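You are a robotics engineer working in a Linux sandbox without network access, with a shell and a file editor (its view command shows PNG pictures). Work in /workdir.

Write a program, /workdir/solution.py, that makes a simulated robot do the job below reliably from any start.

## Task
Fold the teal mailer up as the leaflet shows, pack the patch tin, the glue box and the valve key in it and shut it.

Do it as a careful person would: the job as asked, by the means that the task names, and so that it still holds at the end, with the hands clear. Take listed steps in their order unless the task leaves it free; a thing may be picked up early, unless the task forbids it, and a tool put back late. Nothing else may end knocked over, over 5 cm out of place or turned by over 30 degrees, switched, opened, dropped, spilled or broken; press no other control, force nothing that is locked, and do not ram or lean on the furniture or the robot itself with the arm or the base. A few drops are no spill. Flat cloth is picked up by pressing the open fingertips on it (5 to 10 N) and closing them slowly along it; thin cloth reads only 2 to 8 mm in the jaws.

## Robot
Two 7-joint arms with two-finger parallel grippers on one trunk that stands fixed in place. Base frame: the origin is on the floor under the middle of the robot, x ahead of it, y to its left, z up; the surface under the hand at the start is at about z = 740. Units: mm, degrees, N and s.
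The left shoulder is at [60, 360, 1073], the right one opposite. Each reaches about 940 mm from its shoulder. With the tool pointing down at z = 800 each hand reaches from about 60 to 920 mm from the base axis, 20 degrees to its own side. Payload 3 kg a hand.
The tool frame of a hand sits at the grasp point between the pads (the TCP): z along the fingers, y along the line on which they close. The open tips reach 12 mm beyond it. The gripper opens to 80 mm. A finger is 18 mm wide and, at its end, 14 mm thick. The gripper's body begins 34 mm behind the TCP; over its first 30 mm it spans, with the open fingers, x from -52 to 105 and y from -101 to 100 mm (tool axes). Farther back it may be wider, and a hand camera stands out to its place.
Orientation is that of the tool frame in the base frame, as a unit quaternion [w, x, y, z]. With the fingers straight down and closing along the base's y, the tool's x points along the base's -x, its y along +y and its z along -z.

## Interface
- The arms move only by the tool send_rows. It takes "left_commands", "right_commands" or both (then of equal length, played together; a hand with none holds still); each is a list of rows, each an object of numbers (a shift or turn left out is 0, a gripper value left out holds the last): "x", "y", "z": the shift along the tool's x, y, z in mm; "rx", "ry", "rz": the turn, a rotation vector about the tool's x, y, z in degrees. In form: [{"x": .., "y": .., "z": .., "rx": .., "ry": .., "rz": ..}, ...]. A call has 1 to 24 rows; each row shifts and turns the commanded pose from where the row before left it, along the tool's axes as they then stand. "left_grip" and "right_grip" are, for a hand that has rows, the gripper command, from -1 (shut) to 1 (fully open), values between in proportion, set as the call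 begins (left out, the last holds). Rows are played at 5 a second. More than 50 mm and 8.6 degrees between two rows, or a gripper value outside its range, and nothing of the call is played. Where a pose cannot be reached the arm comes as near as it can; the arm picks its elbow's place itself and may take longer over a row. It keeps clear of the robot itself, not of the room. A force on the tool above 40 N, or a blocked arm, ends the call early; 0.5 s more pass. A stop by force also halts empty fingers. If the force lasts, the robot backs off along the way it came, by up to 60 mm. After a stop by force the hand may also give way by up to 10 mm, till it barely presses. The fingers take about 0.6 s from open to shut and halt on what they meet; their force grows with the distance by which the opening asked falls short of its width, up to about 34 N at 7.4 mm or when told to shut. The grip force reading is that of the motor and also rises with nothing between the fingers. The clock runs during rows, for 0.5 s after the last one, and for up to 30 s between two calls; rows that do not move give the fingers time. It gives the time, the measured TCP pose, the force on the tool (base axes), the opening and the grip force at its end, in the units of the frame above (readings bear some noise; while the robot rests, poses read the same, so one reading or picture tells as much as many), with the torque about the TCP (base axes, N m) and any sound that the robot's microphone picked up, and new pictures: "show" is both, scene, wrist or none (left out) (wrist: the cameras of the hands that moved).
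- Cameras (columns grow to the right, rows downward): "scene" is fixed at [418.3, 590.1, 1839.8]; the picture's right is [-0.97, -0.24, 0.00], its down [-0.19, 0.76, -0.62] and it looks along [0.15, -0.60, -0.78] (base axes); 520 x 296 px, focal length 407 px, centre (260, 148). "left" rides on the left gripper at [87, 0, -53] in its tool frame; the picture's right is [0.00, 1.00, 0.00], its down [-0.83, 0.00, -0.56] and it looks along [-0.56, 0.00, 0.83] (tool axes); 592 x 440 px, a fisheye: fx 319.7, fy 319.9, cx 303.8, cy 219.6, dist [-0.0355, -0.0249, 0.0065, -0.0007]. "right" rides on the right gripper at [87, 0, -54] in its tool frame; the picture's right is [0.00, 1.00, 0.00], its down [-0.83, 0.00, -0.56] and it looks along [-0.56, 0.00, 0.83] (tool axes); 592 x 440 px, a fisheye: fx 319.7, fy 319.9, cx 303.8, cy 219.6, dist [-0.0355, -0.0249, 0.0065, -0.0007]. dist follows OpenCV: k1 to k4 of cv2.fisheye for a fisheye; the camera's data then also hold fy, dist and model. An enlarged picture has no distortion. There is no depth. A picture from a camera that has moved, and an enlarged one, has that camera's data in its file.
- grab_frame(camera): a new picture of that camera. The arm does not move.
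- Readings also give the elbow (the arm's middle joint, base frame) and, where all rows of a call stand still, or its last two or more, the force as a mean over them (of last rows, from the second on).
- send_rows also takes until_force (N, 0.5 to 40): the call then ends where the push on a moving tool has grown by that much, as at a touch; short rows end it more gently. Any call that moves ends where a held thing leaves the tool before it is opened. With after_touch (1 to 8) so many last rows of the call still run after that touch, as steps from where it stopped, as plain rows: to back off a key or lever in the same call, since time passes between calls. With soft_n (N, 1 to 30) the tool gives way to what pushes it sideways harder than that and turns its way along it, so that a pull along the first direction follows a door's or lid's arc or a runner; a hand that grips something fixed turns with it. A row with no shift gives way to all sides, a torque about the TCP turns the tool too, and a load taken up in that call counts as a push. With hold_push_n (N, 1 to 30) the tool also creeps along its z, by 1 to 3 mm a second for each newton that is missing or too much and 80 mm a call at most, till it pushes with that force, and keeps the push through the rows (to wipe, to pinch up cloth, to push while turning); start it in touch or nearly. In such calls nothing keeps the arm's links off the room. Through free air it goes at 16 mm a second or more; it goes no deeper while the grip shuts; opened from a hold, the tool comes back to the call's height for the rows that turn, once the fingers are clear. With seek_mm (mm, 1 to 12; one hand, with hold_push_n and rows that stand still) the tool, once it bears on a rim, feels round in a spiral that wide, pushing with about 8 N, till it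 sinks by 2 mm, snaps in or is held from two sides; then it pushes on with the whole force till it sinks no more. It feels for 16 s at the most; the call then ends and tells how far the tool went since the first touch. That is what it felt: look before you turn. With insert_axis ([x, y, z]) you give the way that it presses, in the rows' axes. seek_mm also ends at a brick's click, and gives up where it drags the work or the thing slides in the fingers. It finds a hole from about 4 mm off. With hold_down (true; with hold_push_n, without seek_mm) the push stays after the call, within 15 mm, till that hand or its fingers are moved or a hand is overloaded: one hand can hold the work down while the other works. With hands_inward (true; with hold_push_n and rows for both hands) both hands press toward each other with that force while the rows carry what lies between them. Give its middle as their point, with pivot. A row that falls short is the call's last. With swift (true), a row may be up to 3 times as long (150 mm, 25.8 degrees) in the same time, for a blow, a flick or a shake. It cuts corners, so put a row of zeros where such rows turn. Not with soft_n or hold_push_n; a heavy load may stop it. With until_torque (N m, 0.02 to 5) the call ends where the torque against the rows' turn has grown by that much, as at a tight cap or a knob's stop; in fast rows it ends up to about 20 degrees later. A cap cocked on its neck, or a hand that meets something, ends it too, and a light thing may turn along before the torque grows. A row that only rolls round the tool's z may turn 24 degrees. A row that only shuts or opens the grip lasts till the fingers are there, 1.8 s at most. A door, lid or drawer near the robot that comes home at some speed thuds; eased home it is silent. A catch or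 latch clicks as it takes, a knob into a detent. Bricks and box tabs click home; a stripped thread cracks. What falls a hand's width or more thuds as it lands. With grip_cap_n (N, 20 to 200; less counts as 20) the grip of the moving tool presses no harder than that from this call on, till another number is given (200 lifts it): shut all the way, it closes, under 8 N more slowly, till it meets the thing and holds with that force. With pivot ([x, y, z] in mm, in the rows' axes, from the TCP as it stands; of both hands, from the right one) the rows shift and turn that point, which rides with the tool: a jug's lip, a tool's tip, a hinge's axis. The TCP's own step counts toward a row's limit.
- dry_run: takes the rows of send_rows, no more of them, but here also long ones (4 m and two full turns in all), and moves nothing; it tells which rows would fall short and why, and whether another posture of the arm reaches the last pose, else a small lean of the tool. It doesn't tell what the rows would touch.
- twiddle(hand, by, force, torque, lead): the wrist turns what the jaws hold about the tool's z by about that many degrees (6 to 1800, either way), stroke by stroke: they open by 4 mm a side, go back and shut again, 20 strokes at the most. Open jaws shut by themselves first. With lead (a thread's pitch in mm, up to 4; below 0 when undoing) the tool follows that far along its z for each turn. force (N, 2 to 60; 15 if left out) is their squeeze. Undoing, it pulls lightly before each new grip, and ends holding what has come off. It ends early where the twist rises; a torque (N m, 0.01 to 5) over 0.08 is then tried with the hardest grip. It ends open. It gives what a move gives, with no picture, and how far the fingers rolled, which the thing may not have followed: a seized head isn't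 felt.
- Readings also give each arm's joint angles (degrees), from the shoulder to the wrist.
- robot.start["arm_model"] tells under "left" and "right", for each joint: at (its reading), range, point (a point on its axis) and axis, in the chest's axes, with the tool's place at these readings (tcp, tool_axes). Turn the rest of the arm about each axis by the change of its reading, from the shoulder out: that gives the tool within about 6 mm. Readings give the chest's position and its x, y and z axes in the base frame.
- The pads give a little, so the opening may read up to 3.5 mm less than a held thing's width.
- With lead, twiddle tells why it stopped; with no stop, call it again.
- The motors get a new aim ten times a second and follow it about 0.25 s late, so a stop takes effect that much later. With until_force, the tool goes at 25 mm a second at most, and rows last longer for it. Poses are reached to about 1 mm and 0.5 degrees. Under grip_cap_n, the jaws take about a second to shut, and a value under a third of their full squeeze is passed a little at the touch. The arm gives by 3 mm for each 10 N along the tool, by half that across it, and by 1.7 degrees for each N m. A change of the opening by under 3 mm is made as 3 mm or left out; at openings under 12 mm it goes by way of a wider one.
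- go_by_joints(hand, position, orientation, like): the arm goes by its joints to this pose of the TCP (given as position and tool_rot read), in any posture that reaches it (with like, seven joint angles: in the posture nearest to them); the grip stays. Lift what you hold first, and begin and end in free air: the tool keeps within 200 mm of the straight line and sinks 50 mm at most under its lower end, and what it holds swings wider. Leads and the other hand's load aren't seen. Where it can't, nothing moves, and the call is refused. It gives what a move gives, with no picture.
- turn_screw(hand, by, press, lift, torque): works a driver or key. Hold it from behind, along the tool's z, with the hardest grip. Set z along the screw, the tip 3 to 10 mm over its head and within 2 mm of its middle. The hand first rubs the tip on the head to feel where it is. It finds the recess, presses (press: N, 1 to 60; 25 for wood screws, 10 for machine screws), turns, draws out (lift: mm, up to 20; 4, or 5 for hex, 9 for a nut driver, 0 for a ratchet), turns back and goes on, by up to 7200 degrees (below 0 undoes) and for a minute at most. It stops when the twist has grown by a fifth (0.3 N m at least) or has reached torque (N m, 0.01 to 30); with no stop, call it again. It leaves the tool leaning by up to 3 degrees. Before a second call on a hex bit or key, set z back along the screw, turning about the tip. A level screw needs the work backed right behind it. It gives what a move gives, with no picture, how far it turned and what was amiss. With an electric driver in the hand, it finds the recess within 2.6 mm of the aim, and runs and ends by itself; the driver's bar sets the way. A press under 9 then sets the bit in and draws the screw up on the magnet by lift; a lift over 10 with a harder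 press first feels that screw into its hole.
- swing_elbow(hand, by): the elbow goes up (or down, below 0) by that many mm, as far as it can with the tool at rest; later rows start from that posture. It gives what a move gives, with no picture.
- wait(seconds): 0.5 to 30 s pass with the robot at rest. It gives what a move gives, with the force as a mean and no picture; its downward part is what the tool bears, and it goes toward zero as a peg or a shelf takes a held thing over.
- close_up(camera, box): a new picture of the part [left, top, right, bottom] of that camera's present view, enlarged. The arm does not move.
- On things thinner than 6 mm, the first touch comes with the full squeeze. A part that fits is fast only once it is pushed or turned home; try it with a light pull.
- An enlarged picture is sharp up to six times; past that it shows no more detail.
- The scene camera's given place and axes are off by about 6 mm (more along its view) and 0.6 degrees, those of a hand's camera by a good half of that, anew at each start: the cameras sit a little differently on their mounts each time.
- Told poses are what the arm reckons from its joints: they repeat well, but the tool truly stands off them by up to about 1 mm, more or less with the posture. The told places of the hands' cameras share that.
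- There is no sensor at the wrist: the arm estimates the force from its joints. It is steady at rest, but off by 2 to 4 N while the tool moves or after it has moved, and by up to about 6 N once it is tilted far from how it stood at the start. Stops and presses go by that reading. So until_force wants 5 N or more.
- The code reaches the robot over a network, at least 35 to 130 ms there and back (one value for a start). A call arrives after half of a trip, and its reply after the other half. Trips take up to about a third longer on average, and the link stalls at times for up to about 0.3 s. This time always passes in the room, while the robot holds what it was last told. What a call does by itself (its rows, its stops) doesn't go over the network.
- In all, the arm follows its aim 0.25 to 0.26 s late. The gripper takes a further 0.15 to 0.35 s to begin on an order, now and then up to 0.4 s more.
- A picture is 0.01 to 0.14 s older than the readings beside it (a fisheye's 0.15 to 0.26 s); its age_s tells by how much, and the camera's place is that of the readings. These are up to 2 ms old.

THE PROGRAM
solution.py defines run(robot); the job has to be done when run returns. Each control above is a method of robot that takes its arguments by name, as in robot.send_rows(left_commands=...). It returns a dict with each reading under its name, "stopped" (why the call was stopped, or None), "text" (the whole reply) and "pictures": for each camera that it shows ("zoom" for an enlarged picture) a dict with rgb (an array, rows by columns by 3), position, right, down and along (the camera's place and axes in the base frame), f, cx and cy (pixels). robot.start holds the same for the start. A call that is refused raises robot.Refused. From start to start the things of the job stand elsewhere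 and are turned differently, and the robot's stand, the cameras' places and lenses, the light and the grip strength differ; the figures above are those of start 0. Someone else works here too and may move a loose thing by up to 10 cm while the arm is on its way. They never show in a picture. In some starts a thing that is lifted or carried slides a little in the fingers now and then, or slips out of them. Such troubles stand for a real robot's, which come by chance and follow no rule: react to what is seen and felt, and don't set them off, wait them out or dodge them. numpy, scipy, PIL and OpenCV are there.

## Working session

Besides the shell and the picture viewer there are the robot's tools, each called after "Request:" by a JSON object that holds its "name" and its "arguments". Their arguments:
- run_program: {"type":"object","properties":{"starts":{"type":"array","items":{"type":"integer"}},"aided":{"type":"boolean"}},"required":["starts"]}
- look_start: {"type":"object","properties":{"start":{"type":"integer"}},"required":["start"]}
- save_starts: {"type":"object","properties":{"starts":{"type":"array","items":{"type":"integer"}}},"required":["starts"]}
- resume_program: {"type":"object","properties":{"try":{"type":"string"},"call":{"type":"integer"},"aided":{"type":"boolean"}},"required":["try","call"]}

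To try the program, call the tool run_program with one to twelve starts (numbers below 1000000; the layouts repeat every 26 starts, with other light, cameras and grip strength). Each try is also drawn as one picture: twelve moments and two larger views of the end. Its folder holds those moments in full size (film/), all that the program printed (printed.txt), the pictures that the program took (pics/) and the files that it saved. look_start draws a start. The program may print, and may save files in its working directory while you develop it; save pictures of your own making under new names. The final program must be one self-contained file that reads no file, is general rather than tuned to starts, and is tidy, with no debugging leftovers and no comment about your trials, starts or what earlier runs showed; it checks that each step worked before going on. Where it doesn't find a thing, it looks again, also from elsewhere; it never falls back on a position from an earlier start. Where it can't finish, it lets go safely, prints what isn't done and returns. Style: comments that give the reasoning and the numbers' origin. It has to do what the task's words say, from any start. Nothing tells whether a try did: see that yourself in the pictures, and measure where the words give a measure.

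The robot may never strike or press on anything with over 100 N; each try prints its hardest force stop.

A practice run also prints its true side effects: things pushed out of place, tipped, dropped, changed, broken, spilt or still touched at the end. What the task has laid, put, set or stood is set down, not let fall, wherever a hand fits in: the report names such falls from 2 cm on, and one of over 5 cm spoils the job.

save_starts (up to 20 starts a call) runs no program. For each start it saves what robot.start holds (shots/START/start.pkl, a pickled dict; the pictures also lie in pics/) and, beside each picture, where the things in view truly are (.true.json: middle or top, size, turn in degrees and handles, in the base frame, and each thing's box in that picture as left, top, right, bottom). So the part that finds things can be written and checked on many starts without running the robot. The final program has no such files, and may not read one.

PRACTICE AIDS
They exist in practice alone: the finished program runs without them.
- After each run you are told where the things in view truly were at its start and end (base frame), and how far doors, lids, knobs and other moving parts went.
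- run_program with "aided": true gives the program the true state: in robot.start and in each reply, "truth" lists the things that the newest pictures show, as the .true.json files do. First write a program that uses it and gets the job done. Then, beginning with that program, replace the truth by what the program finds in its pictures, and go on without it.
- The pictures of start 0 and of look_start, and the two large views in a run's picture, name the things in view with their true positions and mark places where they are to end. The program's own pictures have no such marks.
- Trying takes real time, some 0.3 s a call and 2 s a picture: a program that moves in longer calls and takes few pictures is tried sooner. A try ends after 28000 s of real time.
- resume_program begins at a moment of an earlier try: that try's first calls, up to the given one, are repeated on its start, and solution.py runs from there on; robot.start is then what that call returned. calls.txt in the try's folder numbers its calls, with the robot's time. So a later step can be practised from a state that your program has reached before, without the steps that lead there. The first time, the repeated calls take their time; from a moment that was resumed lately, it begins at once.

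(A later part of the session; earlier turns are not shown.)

```bash
cd /workdir && cat src/c_see.py
```

```text
# ---------------------------------------------------------------------------------------------
# Pictures
# ---------------------------------------------------------------------------------------------

class View:
    """A picture with its camera.

    The colours are divided by those of the table's wood, which takes out the light and the camera's
    cast. The card then has red / green = 0.38 and blue / green = 1.3, grey things 0.87 and 1.3."""

    def __init__(self, camera, picture, mount, wood):
        self.camera, self.picture, self.mount = camera, picture, mount
        self.colour = np.float32(picture['rgb'] / wood)
        red, green, blue = np.moveaxis(cv2.GaussianBlur(self.colour, (0, 0), 0.8), -1, 0)
        self.lit = green > 0.08  # below that, the grain drowns the hue
        self.teal = self.lit & (red < 0.58 * green) & (blue < 1.65 * green)
        self.wood = (green > 0.3) & (abs(red / (green + 1e-3) - 1) < 0.09) \
            & (abs(blue / (green + 1e-3) - 1) < 0.15)
        self.place()

    def place(self):
        """Corrects the told place and axes by the mount: a shift and a turn in the camera's axes."""
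        told = np.array([self.picture[key] for key in ('right', 'down', 'along')], float).T
        self.eye = self.picture['position'] + told @ self.mount[:3]
        self.axes = told @ Rotation.from_rotvec(self.mount[3:], degrees=True).as_matrix()

    def radius(self, angle):
        """How far from the picture's centre a ray at this angle lands, in focal lengths."""
        if self.picture.get('model') != 'fisheye':
            return np.tan(np.minimum(angle, 1.4))
        angle = np.minimum(angle, 1.5)
        return angle * np.polyval([*self.picture['dist'][::-1], 1], angle ** 2)

    def lens(self):
        focal = self.picture['f']
        return vec(focal, self.picture.get('fy', focal)), vec(self.picture['cx'], self.picture['cy'])

    def project(self, points):
        local = (np.asarray(points, float) - self.eye) @ self.axes
        off_axis = np.maximum(np.linalg.norm(local[..., :2], axis=-1), 1e-9)
        scale = self.radius(np.arctan2(off_axis, local[..., 2])) / off_axis
        focal, centre = self.lens()
        return centre + focal * scale[..., None] * local[..., :2]

    def rays(self, pixels):
        focal, centre = self.lens()
        flat = (pixels - centre) / focal
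        radius = np.maximum(np.linalg.norm(flat, axis=1), 1e-9)
        table = np.linspace(0, 1.3, 500)
        angle = np.interp(radius, self.radius(table), table)
        return np.c_[flat * (np.sin(angle) / radius)[:, None], np.cos(angle)] @ self.axes.T

    def shows(self, pixels):
        """Whether these pixels lie in the picture, clear of a fisheye's dark rim and of the hand."""
        height, width = self.lit.shape
        col, row = np.moveaxis(pixels, -1, 0)
        inside = (col > 3) & (row > 3) & (col < width - 4) & (row < height - 4)
        if self.camera == 'scene':
            return inside
        focal, centre = self.lens()
        right, down = np.moveaxis((pixels - centre) / focal, -1, 0)
        # The open fingers stand in the lower corners, and the hand's body lies along the bottom.
        return inside & (np.hypot(right, down) < 0.88) & (down < np.where(abs(right) < 0.27, 0.5, 0.2))

    def sample(self, image, pixels):
        pixels = np.float32(pixels)
        return cv2.remap(np.float32(image), pixels[..., 0], pixels[..., 1], cv2.INTER_LINEAR)


def wood_colour(picture):
    """The table fills most of a picture taken from above it, and it is redder than the rest."""
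    pixels = picture['rgb'].reshape(-1, 3).astype(float)
    red, green, blue = pixels.T
    woody = (red > 1.2 * blue) & (red < 1.9 * blue) & (red > green) & (green > blue) & (red > 50)
    if woody.mean() < 0.02:
        raise Trouble('the table is not in the picture')
    return np.median(pixels[woody], axis=0)


# ---------------------------------------------------------------------------------------------
# Fitting the mailer to pictures
# ---------------------------------------------------------------------------------------------

def overlap(views, weights, mailer):
    """How much teal, less other colours, the model's silhouette covers, in pixels."""
    rings = [OUTLINES[name].ring @ axes.T + origin
             for name, (axes, origin) in world_placements(mailer).items()]
    ends = np.cumsum([len(ring) for ring in rings])[:-1]
    total = 0.0
    for view, weight in zip(views, weights):
        mask = np.zeros(weight.shape, np.uint8)
        for ring in np.split(np.int32(view.project(np.vstack(rings)) * 8), ends):
            cv2.fillPoly(mask, [ring], 1, shift=3)
        total += cv2.mean(weight, mask)[0] * cv2.countNonZero(mask)
    return total


def rough_fit(views, mailer, doubts):
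    """Searches each doubtful value, within its doubt, for the best silhouette; coarse to fine."""
    # Wood is surely not mailer. Grey may be the floor, but also a hand in front of the card.
    weights = [np.float32(view.teal - 0.7 * view.wood - 0.3 * (view.lit & ~view.teal))
               for view in views]
    best = dict(mailer)

    def merit(trial):
        # A slight pull to the expected values decides where the silhouette doesn't.
        return overlap(views, weights, trial) - sum(
            60 * abs(trial[key] - mailer[key]) / doubt for key, doubt in doubts.items())

    for share in (1, 1, 0.5, 0.25, 0.12):
        for key, doubt in doubts.items():
            trials = [{**best, key: best[key] + share * doubt * k} for k in np.linspace(-1, 1, 9)]
            best = max(trials, key=merit)
    return best


def visible_edges(view, placed):
    """The model's edge points that this view should show.

    Gives their panels, their places, the outward normals in the picture and whether each is a thin
    brown line on teal rather than the end of the teal."""
    rows = []
    for index, (name, (axes, origin)) in enumerate(placed.items()):
        outline = OUTLINES[name]
        near = CARD if (view.eye - origin) @ axes[:, 2] > CARD / 2 else 0.0
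        count = len(outline.points)
        rows.append(np.c_[np.full(count, index), CUT_EDGES[name],
                          np.c_[outline.points, np.full(count, near)] @ axes.T + origin,
                          np.c_[outline.points, np.full(count, CARD / 2)] @ axes.T + origin,
                          outline.tangents @ axes[:, :2].T, outline.normals @ axes[:, :2].T])
    rows = np.vstack(rows)
    rows = rows[view.shows(view.project(rows[:, 2:5]))]
    panel, cut = np.int32(rows[:, 0]), rows[:, 1] > 0
    rim, middle, tangent, outward = np.split(rows[:, 2:], 4, axis=1)
    pixels = view.project(rim)
    along = view.project(rim + tangent) - pixels
    normal = along[:, ::-1] * (1, -1) / (np.linalg.norm(along, axis=1)[:, None] + 1e-9)
    normal *= np.sign(np.sum(normal * (view.project(rim + outward) - pixels), axis=1))[:, None]
    width = 2 * np.sum(normal * (view.project(middle) - pixels), axis=1)  # of the cut edge, pixels

    def meets(offset):
        return cast(placed, view.eye, view.rays(pixels + np.reshape(offset, (-1, 1)) * normal))

    in_front = meets(0)[0] > np.linalg.norm(rim - view.eye, axis=1) - 4
    teal_within = in_front & meets(-0.7)[1] & meets(-2.5)[1]
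    close_depth, close_teal = meets(1.5)
    far_teal = meets(np.maximum(width, 0) + 2.5)[1]
    step = teal_within & ~close_teal & ~far_teal & (cut | np.isinf(close_depth))
    line = in_front & meets(-2.5)[1] & far_teal & cut & (width > 1.2)
    keep = step | line
    return panel[keep], np.where(line[:, None], middle, rim)[keep], normal[keep], line[keep]


def edge_offsets(view, pixels, normal, line, reach):
    """How far along its normal each edge really lies, in pixels; NaN where none is found."""
    offsets = np.arange(-reach - 4, reach + 4.1, 0.5)
    across = pixels[:, None] + offsets[None, :, None] * normal[:, None]
    along = 1.2 * normal[:, None, ::-1] * (1, -1)
    profile = sum(view.sample(view.colour, across + k * along) for k in (-1, 0, 1)) / 3
    # Green less red is nought on wood, in its shade and on the cut edges alike, so the teal ends
    # where that falls fastest, whatever lies behind.
    chroma, green = profile[..., 1] - profile[..., 0], profile[..., 1] + 0.02

    def at(values, shift):
        return values[:, 8 + shift:values.shape[1] - 8 + shift]

    hue = chroma / green
    fall = (at(chroma, -2) - at(chroma, 2)) / at(green, -4)
    is_step = (at(hue, -5) > 0.4) & (at(hue, 5) < 0.33) & (at(green, -5) > 0.08)
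    dip = (at(hue, -6) + at(hue, 6)) / 2 - (at(hue, -1) + at(hue, 0) + at(hue, 1)) / 3
    is_line = (np.minimum(at(hue, -6), at(hue, 6)) > 0.38) & (dip > 0.15)
    strength = np.where(line[:, None], dip, at(chroma, -2) - at(chroma, 2))
    found = np.where(line[:, None], is_line, is_step & (fall > 0.1))
    before, here, after = strength[:, :-2], strength[:, 1:-1], strength[:, 2:]
    peak = found[:, 1:-1] & (here >= before) & (here > after)
    place = offsets[9:-9] + 0.25 * (before - after) / np.minimum(before - 2 * here + after, -1e-9)
    nearest = np.argmin(np.where(peak, abs(place), np.inf), axis=1)
    index = np.arange(len(pixels)), nearest
    return np.where(peak[index], place[index], np.nan)


def edge_equations(view, mailer, keys, reach):
    """The edges' offsets, and how they move with the mailer's keys and with the camera's mount."""
    placed = world_placements(mailer)
    panel, points, normal, line = visible_edges(view, placed)
    if not len(points):
        return np.zeros(0), np.zeros((0, len(keys))), np.zeros((0, 6))
    pixels = view.project(points)
    slope = np.stack([np.sum(normal * (view.project(points + axis) - pixels), axis=1)
                      for axis in (X, Y, Z)], axis=1)  # pixels for each mm that a point moves

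    def by_turn(axis, centre):
        return np.radians(np.sum(slope * np.cross(axis, points - centre), axis=1))

    columns = {'x': slope[:, 0], 'y': slope[:, 1],
               'yaw': by_turn(Z, vec(mailer['x'], mailer['y'], 0))}
    for name, (axes, origin) in placed.items():
        _, hinge, axis, _ = PANELS[name]
        moved = np.array([hangs_on(other, name) for other in PANELS])[panel]
        columns[name] = moved * by_turn(axes @ axis, axes @ vec(*hinge, CARD / 2) + origin)
    by_mount = -np.c_[slope @ view.axes, np.array([by_turn(a, view.eye) for a in view.axes.T]).T]
    return (edge_offsets(view, pixels, normal, line, reach),
            np.array([columns[key] for key in keys]).T, by_mount)


def fine_fit(views, mailer, expected, doubts, calibrate=False):
    """Draws the model's edges onto those of the pictures, by robust Gauss-Newton steps.

    The doubts are standard deviations about the expected values. With calibrate, the cameras'
    mounts are fitted too. Gives the mailer and the share of its edges found within 1.5 pixels."""
    mailer, keys = dict(mailer), list(doubts)
    mounts = {view.camera: view.mount for view in views} if calibrate else {}
    # The told place of a hand's camera is off by about 3.5 mm and 0.35 degrees.
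    spread = np.r_[[doubts[key] for key in keys], ([3.5] * 3 + [0.35] * 3) * len(mounts)]
    for reach in (12, 12, 8, 6, 4, 3, 3):
        offsets, slopes = [], []
        for view in views:
            offset, by_key, by_mount = edge_equations(view, mailer, keys, reach)
            offsets.append(offset)
            slopes.append(np.hstack([by_key] + [by_mount * (camera == view.camera)
                                                for camera in mounts]))
        offsets, slopes = np.concatenate(offsets), np.vstack(slopes)
        count, found = len(offsets), ~np.isnan(offsets)
        offsets, slopes = offsets[found], slopes[found]
        pull = np.concatenate([[expected[key] - mailer[key] for key in keys]]
                              + [-mount for mount in mounts.values()])
        change = np.zeros(len(spread))
        for _ in range(4):
            # Neighbouring samples share the model's errors, so each counts as good to 1.5 pixels.
            weight = 1 / (1 + ((offsets - slopes @ change) / (0.3 * reach)) ** 2) / 1.5 ** 2
            change = np.linalg.solve((slopes.T * weight) @ slopes + np.diag(spread ** -2.0),
                                     (slopes.T * weight) @ offsets + pull / spread ** 2)
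        for key, step in zip(keys, change):
            mailer[key] += step
        for mount, step in zip(mounts.values(), change[len(keys):].reshape(-1, 6)):
            mount += step
        for view in views:
            view.place()
    return mailer, np.sum(abs(offsets - slopes @ change) < 1.5) / max(count, 1)


# ---------------------------------------------------------------------------------------------
# Maps of the table
# ---------------------------------------------------------------------------------------------

class Plan:
    """A grid of level points, onto which the pictures are laid as if seen from straight above."""

    def __init__(self, xs, ys, cell):
        self.cell = cell
        self.points = np.stack(np.meshgrid(np.arange(*xs, cell), np.arange(*ys, cell),
                                           indexing='ij'), axis=-1)

    def lay(self, view, image, height):
        """The image on the grid, at this height over the table, and where the view shows it."""
        level = np.full((*self.points.shape[:2], 1), TABLE + height)
        pixels = view.project(np.concatenate([self.points, level], axis=-1))
        shown = view.shows(pixels)
        return view.sample(image, pixels) * shown, shown

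    def votes(self, views, images, height):
        """The mean of the images over the views that show each point; nought where none does."""
        laid = [self.lay(view, image, height) for view, image in zip(views, images)]
        return np.float32(sum(image for image, _ in laid)
                          / np.maximum(sum(shown * 1.0 for _, shown in laid), 1))

    def stencil(self, polygons, yaw, half):
        """The polygons, turned by yaw, on a patch of the grid that reaches half to each side."""
        cells = int(np.ceil(half / self.cell))
        patch = np.zeros((2 * cells + 1,) * 2, np.uint8)
        for polygon in polygons:
            corners = np.array(polygon, float) @ turn(Z, yaw)[:2, :2].T / self.cell + cells
            cv2.fillPoly(patch, [np.int32(np.round(corners[:, ::-1] * 16))], 1, shift=4)
        return patch

    def match(self, figure, ground, polygons, yaws, rim):
        """Where the shape fits best: (score, x, y, yaw). All figure, in a rim all ground, scores 1."""
        half = max(np.linalg.norm(polygon, axis=1).max() for polygon in polygons) + rim
        reach = 2 * int(round(rim / self.cell)) + 1
        best = (-np.inf, 0, 0, 0)
        for yaw in yaws:
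            shape = self.stencil(polygons, yaw, half)
            border = cv2.dilate(shape, cv2.getStructuringElement(cv2.MORPH_ELLIPSE, (reach, reach)))
            border -= shape
            inner, outer = (cv2.filter2D(image, -1, np.float32(part / part.sum()),
                                         borderType=cv2.BORDER_CONSTANT)
                            for image, part in ((figure, shape), (ground, border)))
            scores = inner * outer
            peak = np.unravel_index(np.argmax(scores), scores.shape)
            best = max(best, (float(scores[peak]), *self.points[peak], yaw))
        return best


def find_blank(views):
    """The flat blank's pose, to about 5 mm, or None."""
    plan = Plan((200, 1100), (-700, 700), 5)
    teal = plan.votes(views, [view.teal for view in views], CARD)
    score, x, y, yaw = plan.match(teal, 1 - teal, [panel[3] for panel in PANELS.values()],
                                  range(-180, 180, 3), 20)
    return {'x': x, 'y': y, 'yaw': yaw, **dict.fromkeys(PANELS, 0.0)} if score > 0.35 else None
```

```bash
cd /workdir && cat src/d_things.py src/e_arms.py
```

```text
def find_edge(views):
    """The table's near edge: where it crosses y = 0, and the yaw of its inward normal."""
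    plan = Plan((200, 700), (-400, 400), 2)
    wood = plan.votes(views, [view.wood for view in views], 0)
    x, y = np.moveaxis(plan.points, -1, 0)
    best = (0.0, 0, 0)
    for yaw in np.arange(-10, 10.1, 0.5):
        strip = np.int32((x + y * np.tan(np.radians(yaw))) / plan.cell).ravel()
        share = np.bincount(strip, wood.ravel()) / np.maximum(np.bincount(strip), 1)
        rise = np.convolve(share, [1, 1, 1, -1, -1, -1], 'same') / 3
        best = max(best, (rise.max(), np.argmax(rise) * plan.cell, yaw))
    return best[1:] if best[0] > 0.3 else None


def rectangle(u_low, u_high, v_low, v_high):
    return [(u_low, v_low), (u_high, v_low), (u_high, v_high), (u_low, v_high)]


def ring(u, radius, corners):
    return [(u + radius * sind(angle), radius * cosd(angle)) for angle in range(0, 360, 360 // corners)]


class Thing:
    """One of the three things to pack: convex parts, seen from above, 16 mm high."""

    def __init__(self, name, parts, levels, length, width, slot):
        self.name, self.parts, self.length = name, parts, length
        self.levels = levels  # the heights between which it shows its colour
        self.width = width  # where the fingers take it
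        self.slot = slot  # its v in the mailer

    def colour(self, view):
        red, green, blue = np.moveaxis(cv2.GaussianBlur(view.colour, (0, 0), 0.7), -1, 0)
        if self.name == 'patch tin':  # a blue lid
            return (blue > 1.55 * green) & (red < 0.85 * green) & (red > 0.45 * green) & (blue > 0.4)
        if self.name == 'glue box':  # yellow all round
            return (blue < 0.72 * green) & (red < 1.2 * green) & (red > 0.8 * green) & (green > 0.2)
        # Dark grey; its sides take the hue of the table, but are darker than any shadow on it.
        return ~view.teal & (red < 1.2 * green) & (green < np.where(blue > 1.12 * green, 0.62, 0.3))

    def find(self, views, xs, ys, lift=0.0):
        """Its (x, y, yaw) within these bounds, lying so high over the table, or None."""
        plan, level = Plan(xs, ys, 2), np.mean(self.levels) + lift
        figure = plan.votes(views, [self.colour(view) for view in views], level)
        ground = plan.votes(views, [view.wood | view.teal for view in views], level)
        yaws = range(0, 360, 10) if self.length > self.width else [0]
        score, *place = plan.match(figure, ground, self.parts, yaws, 25)
        return self.refine(views, place, lift) if score > 0.35 else None

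    def silhouette(self, view, place, lift):
        mask = np.zeros(view.lit.shape, np.uint8)
        for part in self.parts:
            corners = [(u, v, TABLE + lift + z) for u, v in part for z in self.levels]
            pixels = view.project(corners @ turn(Z, place[2]).T + (*place[:2], 0))
            cv2.fillConvexPoly(mask, cv2.convexHull(np.int32(pixels * 16)), 1, shift=4)
        return mask

    def refine(self, views, place, lift):
        """Shifts and turns the solid until its silhouette lies in the middle of its colour."""
        weights = [cv2.GaussianBlur(np.float32(1.0 * self.colour(view) - (view.wood | view.teal)),
                                    (0, 0), 1.5) for view in views]

        def merit(trial):
            return sum(np.sum(weight, where=self.silhouette(view, trial, lift) > 0)
                       for view, weight in zip(views, weights))

        place = vec(*place)
        for step in (2, 1, 0.5):
            for way in turn(Z, place[2]).T[:3 if self.length > self.width else 2]:
                place = max((place + step * k * way for k in (0, 1, -1, 2, -2, 3, -3)), key=merit)
        return tuple(place)


# They lie side by side, the long ones along u. The slots leave the fingers, 24 mm thick at the
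# walls' top, clear of the side walls, and leave room for the lid's wings.
THINGS = (
    Thing('glue box', [rectangle(-45, 45, -12, 12)], (0, 16), 90, 24, 37),
    Thing('valve key', [rectangle(-41, 18, -6, 6), ring(28, 14, 6)], (0, 16), 82, 12, -44),
    Thing('patch tin', [ring(0, 23, 18)], (16,), 50, 50, -6),
)


# ---------------------------------------------------------------------------------------------
# The arms
# ---------------------------------------------------------------------------------------------

TIP, FINGER_X, FINGER_Y = 12.2, 8.8, 14.0  # a fingertip: its end, half its width, its thickness
DOWN = np.diag([-1.0, 1, -1])  # fingers down, closing along v, the camera towards the robot
BACK, LEFT, FRONT, RIGHT = 0, 90, 180, -90
MIRROR = np.diag([1.0, -1, 1])


def tool(spin, side=0, lean=0):
    """Fingers down, spun about the vertical; then the hand is leant to a side (an azimuth)."""
    return turn(vec(-sind(side), cosd(side), 0), lean) @ turn(Z, spin) @ DOWN


def upright(axes):
    """These axes with the lean taken out."""
    across = np.cross(axes[:, 2], -Z)
    return turn(across / (np.linalg.norm(across) + 1e-9), np.degrees(np.arccos(np.clip(-axes[2, 2], -1, 1)))) @ axes


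def reach_with(offset, point, axes):
    """The pose with these axes that puts the tool's point at offset on the given point."""
    return vec(*point) - axes @ vec(*offset), axes


def fingertip(axes, ys):
    """The corners of the end of the finger that lies between these y, from the TCP."""
    return np.array([(x, y, TIP) for x in (-FINGER_X, FINGER_X) for y in ys]) @ axes.T


def touching(point, normal, axes, corners, gap=0.0):
    """The pose in which the foremost of the corners stands gap before the face at point.

    The normal points into the face. A soft maximum lets the touch pass smoothly from corner to
    corner as the face turns."""
    depth = corners @ normal
    weight = np.exp((depth - depth.max()) / 3)
    contact = weight @ corners / weight.sum()
    return point - contact - normal * (gap + depth.max() - contact @ normal), axes


def row_by_row(starts, paths, step, swing):
    """Fills in the hands' paths, in step with each other, to rows of at most step mm and swing°."""
    rows, last = {hand: [] for hand in paths}, dict(starts)
    for index in range(max(len(path) for path in paths.values())):
        goals = {hand: path[min(index, len(path) - 1)] for hand, path in paths.items()}
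        moves = {hand: (goal[0] - last[hand][0],
                        Rotation.from_matrix(last[hand][1].T @ goal[1]).as_rotvec(degrees=True))
                 for hand, goal in goals.items()}
        count = max(1, int(np.ceil(max(max(np.linalg.norm(shift) / step, np.linalg.norm(spin) / swing)
                                       for shift, spin in moves.values()) - 1e-6)))
        for hand, (shift, spin) in moves.items():
            position, axes = last[hand]
            rows[hand] += [(position + shift * part,
                            axes @ Rotation.from_rotvec(spin * part, degrees=True).as_matrix())
                           for part in np.arange(1, count + 1) / count]
        last.update(goals)
    return rows


class Arms:
    """Plays paths, given in the base frame, and keeps track of where the hands were told to be."""

    def __init__(self, robot):
        self.robot, self.reply = robot, robot.start
        self.models = robot.start['arm_model']
        self.aims = {hand: self.measured(hand) for hand in HANDS}
        self.pressing = {}  # the aim of a hand that holds the mailer down
        self.carrying = False

    def measured(self, hand):
        w, x, y, z = self.reply[f'{hand}_tool_rot']
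        return vec(*self.reply[f'{hand}_position']), Rotation.from_quat([x, y, z, w]).as_matrix()

    def commands(self, hand, poses):
        rows = []
        for pose in poses:
            position, axes = self.aims[hand]
            spin = Rotation.from_matrix(axes.T @ pose[1]).as_rotvec(degrees=True)
            values = np.r_[(pose[0] - position) @ axes, spin].round(4).tolist()
            rows.append(dict(zip(('x', 'y', 'z', 'rx', 'ry', 'rz'), values)))
            self.aims[hand] = pose
        return rows

    def play(self, paths, grips, step=40.0, swing=8.0, still=0, retries=1, **options):
        """Gives False if it ended at a touch that was asked for. Grips are openings in mm."""
        rows = row_by_row(self.aims, paths, step, swing)
        rows = {hand: path + path[-1:] * still for hand, path in rows.items()}
        options.update({f'{hand}_grip': opening / 40 - 1 for hand, opening in grips.items()})
        false_alarms = 0
        while any(rows.values()):
            self.reply = self.robot.send_rows(
                **{f'{hand}_commands': self.commands(hand, path[:24]) for hand, path in rows.items()},
                **options)
            text = self.reply['text']
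            if not self.reply['stopped'] and 'out of reach' not in text:
                rows = {hand: path[24:] for hand, path in rows.items()}
                continue
            self.aims = {hand: self.measured(hand) for hand in HANDS}
            row = re.search(r'stopped in row (\d+)', text)
            if 'as much as was asked' in text:
                return False
            if 'held thing left' in text and not self.carrying and false_alarms < 5:
                false_alarms += 1  # a flap that slides off a finger reads like a dropped load
            elif row and retries > 0 and 'passed its limit' in text:
                retries -= 1
            else:
                raise Trouble(self.reply['stopped'] or 'a pose is out of reach')
            # Go on from just before the stop. A stop also takes a holding hand's push away.
            rest = {hand: path[max(0, int(row[1]) - 2 if row else 0):] for hand, path in rows.items()}
            rest = {**{hand: [aim] for hand, aim in self.pressing.items()}, **rest}
            rows = row_by_row(self.aims, rest, min(step, 5) if self.pressing else step, swing)
        return True

    def posture(self, hand, axes):
        """Joint angles with the elbow up and the wrist bent the usual way, for these tool axes.

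        Left to itself in a long turn, the arm may flip over and then miss later poses."""
        model, upper_arm = self.models[hand], [0, 10, 0, 135]

        def miss(wrist):
            rotation = np.eye(3)
            for axis, angle, zero in zip(model['axis'], [*upper_arm, *wrist], model['at']):
                rotation = rotation @ turn(axis, angle - zero)
            return (rotation @ np.array(model['tool_axes']).T - axes).ravel()

        low, high = np.array(model['range'], float)[4:].T
        low[1] = 5
        fits = [least_squares(miss, (roll, 50, spin), bounds=(low, high), x_scale=50)
                for roll in (-100, 0, 100) for spin in (-100, 0, 100)]
        return upper_arm + min(fits, key=lambda fit: fit.cost).x.tolist()

    def by_joints(self, hand, pose, like=None):
        x, y, z, w = Rotation.from_matrix(pose[1]).as_quat().tolist()
        self.reply = self.robot.go_by_joints(hand=hand, position=pose[0].tolist(),
                                             orientation=[w, x, y, z],
                                             like=like or self.posture(hand, pose[1]))
        if self.reply['stopped']:
            self.aims = {name: self.measured(name) for name in HANDS}
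            raise Trouble(self.reply['stopped'])
        self.aims[hand] = pose

    def wait(self, seconds):
        self.reply = self.robot.wait(seconds=seconds)


class Hand:
    """One hand, moved in a frame on the table.

    The steps are written for the mailer's right side; a mirrored frame makes them serve the left."""

    def __init__(self, arms, name, frame, mirrored=False):
        self.arms, self.name = arms, name
        self.flip = MIRROR if mirrored else np.eye(3)
        self.origin, self.yaw = vec(frame['x'], frame['y'], TABLE), frame['yaw']
        self.axes = turn(Z, self.yaw) @ self.flip
        self.side = 1 if name == 'left' else -1  # of the robot

    def to_base(self, path):
        return [(self.origin + self.axes @ position, self.axes @ axes @ self.flip)
                for position, axes in ([path] if isinstance(path, tuple) else path)]

    def from_base(self, pose):
        return (pose[0] - self.origin) @ self.axes, self.axes.T @ pose[1] @ self.flip

    @property
    def aim(self):
        return self.from_base(self.arms.aims[self.name])

    @property
    def measured(self):
        return self.from_base(self.arms.measured(self.name))

    @property
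    def opening(self):
        return self.arms.reply[f'{self.name}_grip_width']

    def go(self, path, grip=None, beside=None, **options):
        """Follows a pose or a list of poses; beside is another hand with a path to follow meanwhile."""
        paths = {hand.name: hand.to_base(way) for hand, way in [(self, path)] + [beside] * bool(beside)}
        return self.arms.play(paths, {} if grip is None else {self.name: grip}, **options)

    def shift(self, *shift, **options):
        return self.go(shifted(self.aim, *shift), **options)

    def grip(self, opening, rows=2, **options):
        self.go(self.aim, opening, still=rows, **options)

    def turning_place(self):
        """Beside the mailer, where the 200 mm wide body can swing round; not close to the shoulder."""
        x, y, _ = self.origin
        return (vec(max(x - 30, 490), y + 290 * self.side, TABLE + 230) - self.origin) @ self.axes

    def withdraw(self, axes=None, grip=None):
        """Goes out to the side and up, and there turns the hand to the given axes."""
        (x, y, z), present = self.arms.aims[self.name][0], self.aim[1]
        y += self.side * max(215 - self.side * (y - self.origin[1]), 0)
        clear = (vec(max(x, 420), y, max(z, TABLE + 110)) - self.origin) @ self.axes
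        if np.linalg.norm(self.aim[0] - self.turning_place()) > 40:
            try:
                self.go([(clear, present), (self.turning_place(), upright(present))], grip, step=45,
                        retries=0)
            except Trouble:
                # A leaning hand may fall short of the place; it only has to be clear of the mailer.
                if abs(self.aim[0][1]) < 170 or self.aim[0][2] < 100:
                    raise
        if axes is not None:
            self.arms.by_joints(self.name, self.to_base((self.turning_place(), axes))[0])

    def come_to(self, pose, grip):
        self.withdraw(pose[1])
        self.go(pose, grip, step=45)

    def press(self, point, offset, axes, depth, start=8.0):
        """Holds the card down at point with the tool's point at offset, aimed depth into it.

        The arm is a spring of about 2.3 N/mm. It lands slowly, or the knock would stop it."""
        heights = [*np.arange(start - 3, 1.5, -3), 1, 0, 0, -1, -3, *np.linspace(-5, -depth, 3)]
        self.go(reach_with(offset, vec(*point) + start * Z, axes), step=15)
        self.go([reach_with(offset, vec(*point) + max(height, -depth) * Z, axes) for height in heights],
                still=1, retries=2)
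        self.arms.pressing[self.name] = self.arms.aims[self.name]
        if self.measured[0][2] - self.aim[0][2] < depth - 3:
            raise Trouble('the fingers found nothing to hold down')

    def lift(self, height):
        self.arms.pressing.pop(self.name, None)
        self.shift(0, 0, 16, step=6)
        self.shift(0, 0, height - 16)
```

```bash
cd /workdir && cat src/f_poses.py src/z_aid.py
```

```text
# ---------------------------------------------------------------------------------------------
# Where the fingers go. The right hand works on the right side, the left hand holds.
# ---------------------------------------------------------------------------------------------

SHUT = (-FINGER_Y, FINGER_Y)  # the y that the two shut fingers span
UPRIGHT = {'back wall': 90}
LID_HINGE = vec(WALL_U, 0, LID_CREASE - WALL_U + CARD / 2)  # with the back wall upright
WALL_TOP = 61.0  # of a finished side wall


# A thing is taken a little before its middle, by a hand that leans to the robot: both keep the
# hand's back off the open lid. The hand's body is longer than the mailer is wide and rests 42 mm over
# the fingertips, so in the mailer they stop 21 mm up, with the thing 12 mm over the floor panel.
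GRASP = reach_with((0, 0, TIP), (-4, 0, 6), tool(0, FRONT, 10))
CARRY_HEIGHT, DROP_HEIGHT = 76.0, 15.0


def looking_pose():
    """The camera looks down on the mailer at 48° from 330 mm, from the side and a little in front.

    From there both upright lid and flat flaps are in the picture, and clear of the fingers."""
    eye = vec(0, 0, 70) + 330 * vec(-cosd(48) * cosd(70), -cosd(48) * sind(70), sind(48))
    return reach_with((87, 0, -53), eye, tool(70, -110, 16))


# At the front edge the right hand leans to its own shoulder, where its wrist can only bend far
# enough with the elbow swung out. Both hands stand askew, which keeps their wrists apart.
ASKEW = 30
ELBOW_OUT = [-48, 65, 82, 158, -122, 65, 95]


def under_front(hinge_u, length, angle, gap=0.0, grab=15.0):
    """Shut fingers, leaning over the table's edge, carry the front edge round a crease at hinge_u.

    At first the edge rides on the fingers' corner, grab from their end; later their end pushes."""
    axes, hinge = tool(ASKEW, FRONT + ASKEW, 35), vec(hinge_u, -45, CARD / 2)
    along, below = vec(-cosd(angle), 0, sind(angle)), vec(-sind(angle), 0, -cosd(angle))
    under = hinge + length * along + (CARD / 2 + gap) * below
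    if angle > 55:
        return reach_with((-FINGER_X, -FINGER_Y, TIP), under - grab * along, axes)
    return reach_with((-FINGER_X, -FINGER_Y, TIP - grab), under, axes)


def under_lid(angle, gap=0.0):
    """Shut fingers from the right carry the side edge of the tuck, and with it the back wall."""
    axes, grab = tool(-90, RIGHT, 45), np.interp(angle, (60, 100), (15, 22))
    corners = np.array([(x, y, z) for y in SHUT for x, z in
                        ((FINGER_X, TIP - grab), (FINGER_X, TIP), (-FINGER_X, TIP))]) @ axes.T
    below = vec(sind(angle), 0, -cosd(angle))
    position = vec(WALL_U, -71.5, CARD / 2) + 180 * vec(cosd(angle), 0, sind(angle))
    position[1] -= (axes @ vec(FINGER_X, 0, TIP - grab))[1]
    return position + below * (CARD / 2 + gap - (corners @ below).min()), axes


def at_ear(ear, wall, angle, axes, ys, height, lever, gap):
    """The finger between ys, its end at this height, touches the ear's outer face at lever."""
    sign = 1 if ear == 'right back ear' else -1
    point, panel = panel_point(ear, {ear: angle, PANELS[ear][0]: wall}, sign * WALL_U,
                               -EAR_CREASE - lever, 0)
    ends = fingertip(axes, ys)
    lowest = ends[:, 2].min()
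    # A leaning finger may touch the ear's top edge, 50 mm up, before its end touches the face.
    higher = ends + np.outer((lowest + 50 - height - ends[:, 2]) / axes[2, 2], axes[:, 2])
    position, _ = touching(point, panel[:, 2], axes, np.vstack([ends, higher]), gap)
    up = sign * panel[:, 0]
    return position + up * (height - lowest - position[2]) / up[2], axes


def at_front_ear(angle, gap=0.0):
    return at_ear('right front ear', 88, angle, tool(0, RIGHT, 12), SHUT, 22, 28, gap)


def at_back_ear(wall, angle, opening, gap=0.0):
    """The hand leans away from the lid, and turns with the ear so that only a fingertip touches."""
    if opening:
        side, ys = np.interp(angle, (0, 100), (-96, -135)), (-opening / 2 - FINGER_Y, -opening / 2)
    else:
        side, ys = np.interp(angle, (40, 120), (-115, -150)), SHUT
    wall += 0 if gap else 8 * cosd(angle)  # nothing holds the back wall, so it gives way a little
    return at_ear('right back ear', wall, angle, tool(side + 180, side, 27), ys, 28,
                  np.interp(angle, (20, 80), (37, 33)), gap)


def astride_front_wall(angle, up=0.0):
    pose = reach_with((0, 0, TIP), (-WALL_U, 56, 37 + up), tool(-90, LEFT, 30))
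    return swung(pose, vec(-WALL_U, 0, CARD / 2), turn(Y, angle - 90))


def astride_lid(wall, lid, roll=0.0):
    """The left hand takes the lid from its side, across the tuck's crease; it can roll the mailer."""
    point, _ = panel_point('lid', {'back wall': wall, 'lid': lid}, TUCK_CREASE - 6, 54)
    pose = reach_with((0, 0, TIP), point, turn(Y, 90 - wall - lid) @ tool(-90, LEFT, 55))
    return swung(pose, vec(0, WALL_V, 0), turn(X, -roll))


def under_flap(angle):
    """Shut fingers from the right carry the side flap by its end."""
    axes, length = tool(-90, RIGHT, 45), FLAP_END - WALL_V
    along, below = vec(0, -cosd(angle), sind(angle)), vec(0, -sind(angle), -cosd(angle))
    end = vec(-42, -WALL_V, CARD / 2) + length * along + CARD / 2 * below
    if angle > 45:
        return reach_with((FINGER_X, 0, TIP), end - 18 * along, axes)
    return reach_with((FINGER_X, 0, TIP - 18), end, axes)


ROLL_OPENING = 46.0


def rolling(outer, rolled, gap=0.0):
    """The inner finger raises the side flap and rolls it over; the other ends up outside the wall."""
    axes, top = tool(0, RIGHT, 8), min(0.6 * rolled, 65)  # the wall's top takes most of the roll first
    angles = {'right outer wall': outer, 'right wall top': top, 'right inner wall': rolled - top}
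    if outer < 82:
        end, panel = panel_point('right inner wall', angles, -8, -FLAP_END, -gap)
        return reach_with((0, ROLL_OPENING / 2 + FINGER_Y, TIP - 18.5), end, axes)
    point, panel = panel_point('right inner wall', angles, -8, -ROLL_CREASE - 36, 0)
    corners = np.array([(0, ROLL_OPENING / 2 + y, TIP) for y in (0, FINGER_Y)]) @ axes.T
    return touching(point, panel[:, 2], axes, corners, gap)


def astride_side_wall():
    """The left hand takes the finished left wall from the front, clear of the lid and its wings."""
    return reach_with((0, 0, TIP), (-20, 84.5, 41), tool(0, FRONT, 30))


def astride_tuck(angle):
    point, _ = panel_point('tuck', {**UPRIGHT, 'tuck': angle}, TUCK_CREASE + 14, -57)
    return reach_with((0, 0, TIP), point, turn(Y, -angle) @ tool(90))


def on_tuck(angle, gap=0.0):
    """Shut fingers push the tuck down: by its end while that stands up, then on its face."""
    axes, angles = tool(90, RIGHT, 10), {**UPRIGHT, 'tuck': angle}
    if angle <= 90:
        end, _ = panel_point('tuck', angles, TUCK_END, -40, 0)
        return touching(end, -Z, axes, fingertip(axes, SHUT), gap + CARD / 2 * cosd(angle))
    point, panel = panel_point('tuck', angles, TUCK_CREASE + 37, -40, 0)
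    return touching(point, panel[:, 2], axes, fingertip(axes, SHUT), gap)


WING_OPENING, WING_LEVER = 50.0, 36.0


def at_wing(angle, opening=WING_OPENING, gap=0.0):
    """The front finger pushes the wing round; the rear one comes to stand behind the lid."""
    axes = tool(-90, RIGHT, 72)
    point, panel = panel_point('right wing', {**UPRIGHT, 'right wing': angle}, LID_CREASE + 55,
                               -WING_CREASE - WING_LEVER, 0)
    front = -np.sign(axes[0, 1])
    finger = fingertip(axes, (front * opening / 2, front * (opening / 2 + FINGER_Y)))
    position, _ = touching(point, panel[:, 2], axes, finger, gap)
    position[2] = point[2] - TIP * axes[2, 2]
    return position, axes


# The tuck, bent to 112°, clears the front wall by 6 mm as it goes in, and stays ahead of the wings.
# With the lid it then makes a roof, on which two fingertips 31 mm apart sit 24 mm from the ridge.
ROOF_ANGLE, ROOF_OPENING = 112.0, 31.0


def on_roof(lid, tuck=ROOF_ANGLE, gap=0.0):
    axes = tool(90, BACK, (180 - ROOF_ANGLE) / 2)
    point, panel = panel_point('tuck', {**UPRIGHT, 'tuck': tuck}, TUCK_CREASE + 24, 0, 0)
    front = -np.sign(axes[0, 1])
    finger = fingertip(axes, (front * ROOF_OPENING / 2, front * (ROOF_OPENING / 2 + FINGER_Y)))
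    return swung(touching(point, panel[:, 2], axes, finger, gap), LID_HINGE, turn(Y, -lid))


def on_lid(angle, lean, opening):
    """The rear finger presses the lid near its front edge; the other stands before the mailer."""
    axes = tool(90, FRONT, lean)
    point, panel = panel_point('lid', {**UPRIGHT, 'lid': angle}, TUCK_CREASE - 23, 0, 0)
    rear = np.sign(axes[0, 1])
    finger = fingertip(axes, (rear * opening / 2, rear * (opening / 2 + FINGER_Y)))
    return touching(point, panel[:, 2], axes, finger)




# ===== dev only
import pickle, traceback, copy, time
np.set_printoptions(precision=1, suppress=True, linewidth=200)
SH = {'floor': 'tip', 'front wall': 'F', 'back wall': 'B', 'lid': 'lid', 'tuck': 'tuck'}
SH.update({f'{s} {n}': s[0] + k for s in HANDS for n, k in (('front ear', 'fe'), ('back ear', 'be'), ('wing', 'w'), ('outer wall', 'o'), ('wall top', 't'), ('inner wall', 'i'))})
TN = {n: 'teal mailer ' + {'tuck': 'tuck flap'}.get(n, n.replace(' wing', ' lid wing')) for n in PANELS}
CALLS = []
class Spy:
    def __init__(s, r): s.r = r; s.start = r.start; s.Refused = r.Refused; s.n = 0; s.T = {}; s.last = r.start
    def __getattr__(s, k):
        def f(**kw):
            s.n += 1; o = getattr(s.r, k)(**kw); s.last = o
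            if k == 'grab_frame': s.T.update({t['name']: t for t in o.get('truth', [])})
            odd = ' | '.join(l for l in o['text'].split('\n') if l and not l.startswith(('time_s', 'left_', 'right_', 'chest', 'left joints allow', 'right joints allow', 'truth', 'stops so far')))
            fr = [x for x in traceback.extract_stack() if x.name not in ('f', 'play', 'go', 'shift', 'grip', 'by_joints', 'wrapped', 'wait')]
            CALLS.append(dict(n=s.n, k=k, at=[(x.name, x.lineno) for x in fr[-3:]], odd=odd, kw=kw, **{a: b for a, b in o.items() if a.startswith(('left_', 'right_', 'time_s'))}))
            if odd and k != 'grab_frame':
                odd = odd.replace('; the commanded pose is now the measured one', '').replace(' (the readings are from after the stop)', '').replace('the force on the tool ', '').replace(', approached as far as the arm can', '')
                print(f'  ! {s.n} {fr[-1].name}:{fr[-1].lineno} {odd[:170]}')
            return o
        return f
def true_state(T, prior):
    m = T.get('teal mailer')
    if not m: return None
    A = {n: T[TN[n]]['now'] for n in PANELS if TN[n] in T}; A['floor'] = float(m['tilt']) if m['tilt'] > 1.5 and A.get('back wall', 0) < 25 else 0.
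    full = {**prior, **A}; P = placements(full); a = [P['floor'][0] @ vec(0, 0, 1.5) + P['floor'][1]]; b = [m['centre']]
    for n in ('front wall', 'back wall', 'left outer wall', 'right outer wall'):
        if TN[n] in T: a.append(P[n][0] @ vec(*PANELS[n][1], 1.5) + P[n][1]); b.append(T[TN[n]]['pivot'])
    a = np.array(a)[:, :2]; b = np.array(b)[:, :2]; da = a - a.mean(0); db = b - b.mean(0); y0 = m['yaw'] + 90
    yaw = np.degrees(np.arctan2((da[:, 0] * db[:, 1] - da[:, 1] * db[:, 0]).sum() + 8000 * sind(y0), (da * db).sum() + 8000 * cosd(y0)))
    c = b.mean(0) - turn(Z, yaw)[:2, :2] @ a.mean(0)
    return {'x': c[0], 'y': c[1], 'yaw': yaw, **A}
USE_TRUTH = False
STOP_AFTER = None
LOOKS = []
_fit, _pics, _cal, _view = Job.fit, Job.pictures_of_mailer, Job.calibrate, Job.view
def raw(views): return [(v.camera, {k: x for k, x in v.picture.items() if k != 'rgb'}, cv2.imencode('.png', v.picture['rgb'])[1], v.mount.copy()) for v in views]
def dump(): pickle.dump(LOOKS, open('looks.pkl', 'wb')); pickle.dump((CALLS, STATES), open('calls.pkl', 'wb'))
def report(job, tr, tag, shown):
    m = job.mailer
    if tr is None:
        print(f"  L{len(LOOKS) - 1} n{job.robot.n} {tag} ({m['x']:.0f},{m['y']:.0f},{m['yaw']:.0f})", ' '.join(f'{SH[n]}={m[n]:.0f}' for n in shown if n in SH)); return
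    print(f"  L{len(LOOKS) - 1} n{job.robot.n} {tag} ({tr['x']:.0f},{tr['y']:.0f},{tr['yaw']:.0f}) err", vec(*[m[k] - tr[k] for k in BASE]), ' '.join(f'{SH[n]}={tr[n]:.0f}({m[n] - tr[n]:+.0f})' for n in PANELS if n in tr and (n in shown or abs(m[n] - tr[n]) > 5)))
def pics(job, names): job.robot.T = {}; return _pics(job, names)
def fit(job, views):
    prior = dict(job.mailer); found = _fit(job, views); tr = true_state(job.robot.T, prior)
    LOOKS.append(dict(kind='look', views=raw(views), prior=prior, doubts=dict(job.doubts), truth=tr, T=dict(job.robot.T), est=dict(job.mailer), n=job.robot.n, places=dict(job.places), edge=job.edge, share=job.share)); dump()
    report(job, tr, f'q{found:.2f}', job.doubts)
    if USE_TRUTH and tr: job.mailer = {**prior, **tr}
    return found
def cal(job, views):
    _cal(job, views); tr = true_state(job.robot.T, job.mailer)
    LOOKS.append(dict(kind='cal', views=raw(views), truth=tr, T=dict(job.robot.T), est=dict(job.mailer), edge=job.edge)); dump()
    report(job, tr, f'edge {job.edge[0]},{job.edge[1]} {job.mounts["left"]} {job.mounts["right"]}', ())
Job.fit, Job.pictures_of_mailer, Job.calibrate = fit, pics, cal
_find = Thing.find
def find(s, views, *a, **k):
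    o = _find(s, views, *a, **k); t = SPY.T.get(s.name)
    LOOKS.append(dict(kind='thing', name=s.name, views=raw(views) if len(views) <= 2 else None, truth=t, est=o, args=(a, k)))
    print(f'  L{len(LOOKS) - 1} {s.name}', None if o is None else vec(*o), '' if not (t and o) else f"err {vec(o[0] - t['centre'][0], o[1] - t['centre'][1], wrap(o[2] - t['yaw'], 180) * (s.length > s.width))}"); return o
Thing.find = find
_refine = Thing.refine
def refine(s, views, place, lift):
    o = _refine(s, views, place, lift); t = SPY.T.get(s.name)
    if lift > 20:
        LOOKS.append(dict(kind='held', name=s.name, views=raw(views), truth=t, est=o, args=(place, lift)))
        print(f'  L{len(LOOKS) - 1} held {s.name} slid', np.subtract(o, place), t and (vec(*t['centre']) - (*place[:2], TABLE + 8 + lift), t['tilt']))
    return o
Thing.refine = refine
def announce(name):
    f = getattr(Job, name)
    def wrapped(job, *a, **k):
        print(f"@ {name} {' '.join(x if isinstance(x, str) else x.name for x in a if isinstance(x, (str, Thing)))} n{job.robot.n} {job.arms.reply['time_s']:.0f}s")
        o = f(job, *a, **k)
        if name == STOP_AFTER: job.look(); raise SystemExit
        return o
    setattr(Job, name, wrapped)
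for n in 'slide crease_lid_up fold_front_wall fold_back_wall fold_ears fold_side_wall roll_flap fold_tuck fold_wing shut_lid take move pack'.split(): announce(n)
STATES, RESUME, STEP = {}, None, [0]
KEEP = ('mailer', 'mounts', 'woods', 'edge', 'places', 'share', 'doubts', 'last_seen')
def counted(name):
    f = getattr(Job, name)
    def wrapped(job, *a, **k):
        STEP[0] += 1
        if RESUME and STEP[0] < RESUME['step']: return
        if RESUME and STEP[0] == RESUME['step']: job.__dict__.update(copy.deepcopy(RESUME['job'])); job.arms.aims = dict(RESUME['aims']); job.pictures = [View(c, {**p, 'rgb': np.zeros((440, 592, 3), np.uint8)}, m, job.woods[c]) for c, p, m in RESUME['cams']]
        STATES[job.robot.n] = copy.deepcopy(dict(step=STEP[0], n=job.robot.n, job={k: getattr(job, k) for k in KEEP if hasattr(job, k)}, aims=job.arms.aims, am=job.arms.models, cams=[(v.camera, {k: x for k, x in v.picture.items() if k != 'rgb'}, v.mount) for v in job.pictures]))
        return f(job, *a, **k)
    setattr(Job, name, wrapped)
counted('ensure')
def resume_from(blob):
    global RESUME
    RESUME = pickle.loads(__import__('base64').b64decode(blob))
    def survey(job): job.__dict__.update(copy.deepcopy(RESUME['job']))
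    Job.survey, Job.clear_the_way = survey, lambda *a: STEP.__setitem__(0, 3)
    look = Job.look
    Job.look = lambda job, *a, **k: look(job, *a, **k) if STEP[0] >= RESUME['step'] else None
_run = run
def run(robot):
    global SPY
    SPY = Spy(robot)
    if RESUME: SPY.n = RESUME['n']; SPY.start = {**robot.start, 'arm_model': RESUME['am']}
    try: (main if 'main' in globals() else _run)(SPY)
    except SystemExit: pass
    except Exception: traceback.print_exc(file=__import__('sys').stdout)
    dump()
    print('END', {n: (t['centre'], t['yaw'], t['tilt']) for n, t in SPY.T.items() if n in ('patch tin', 'glue box', 'valve key')})
```

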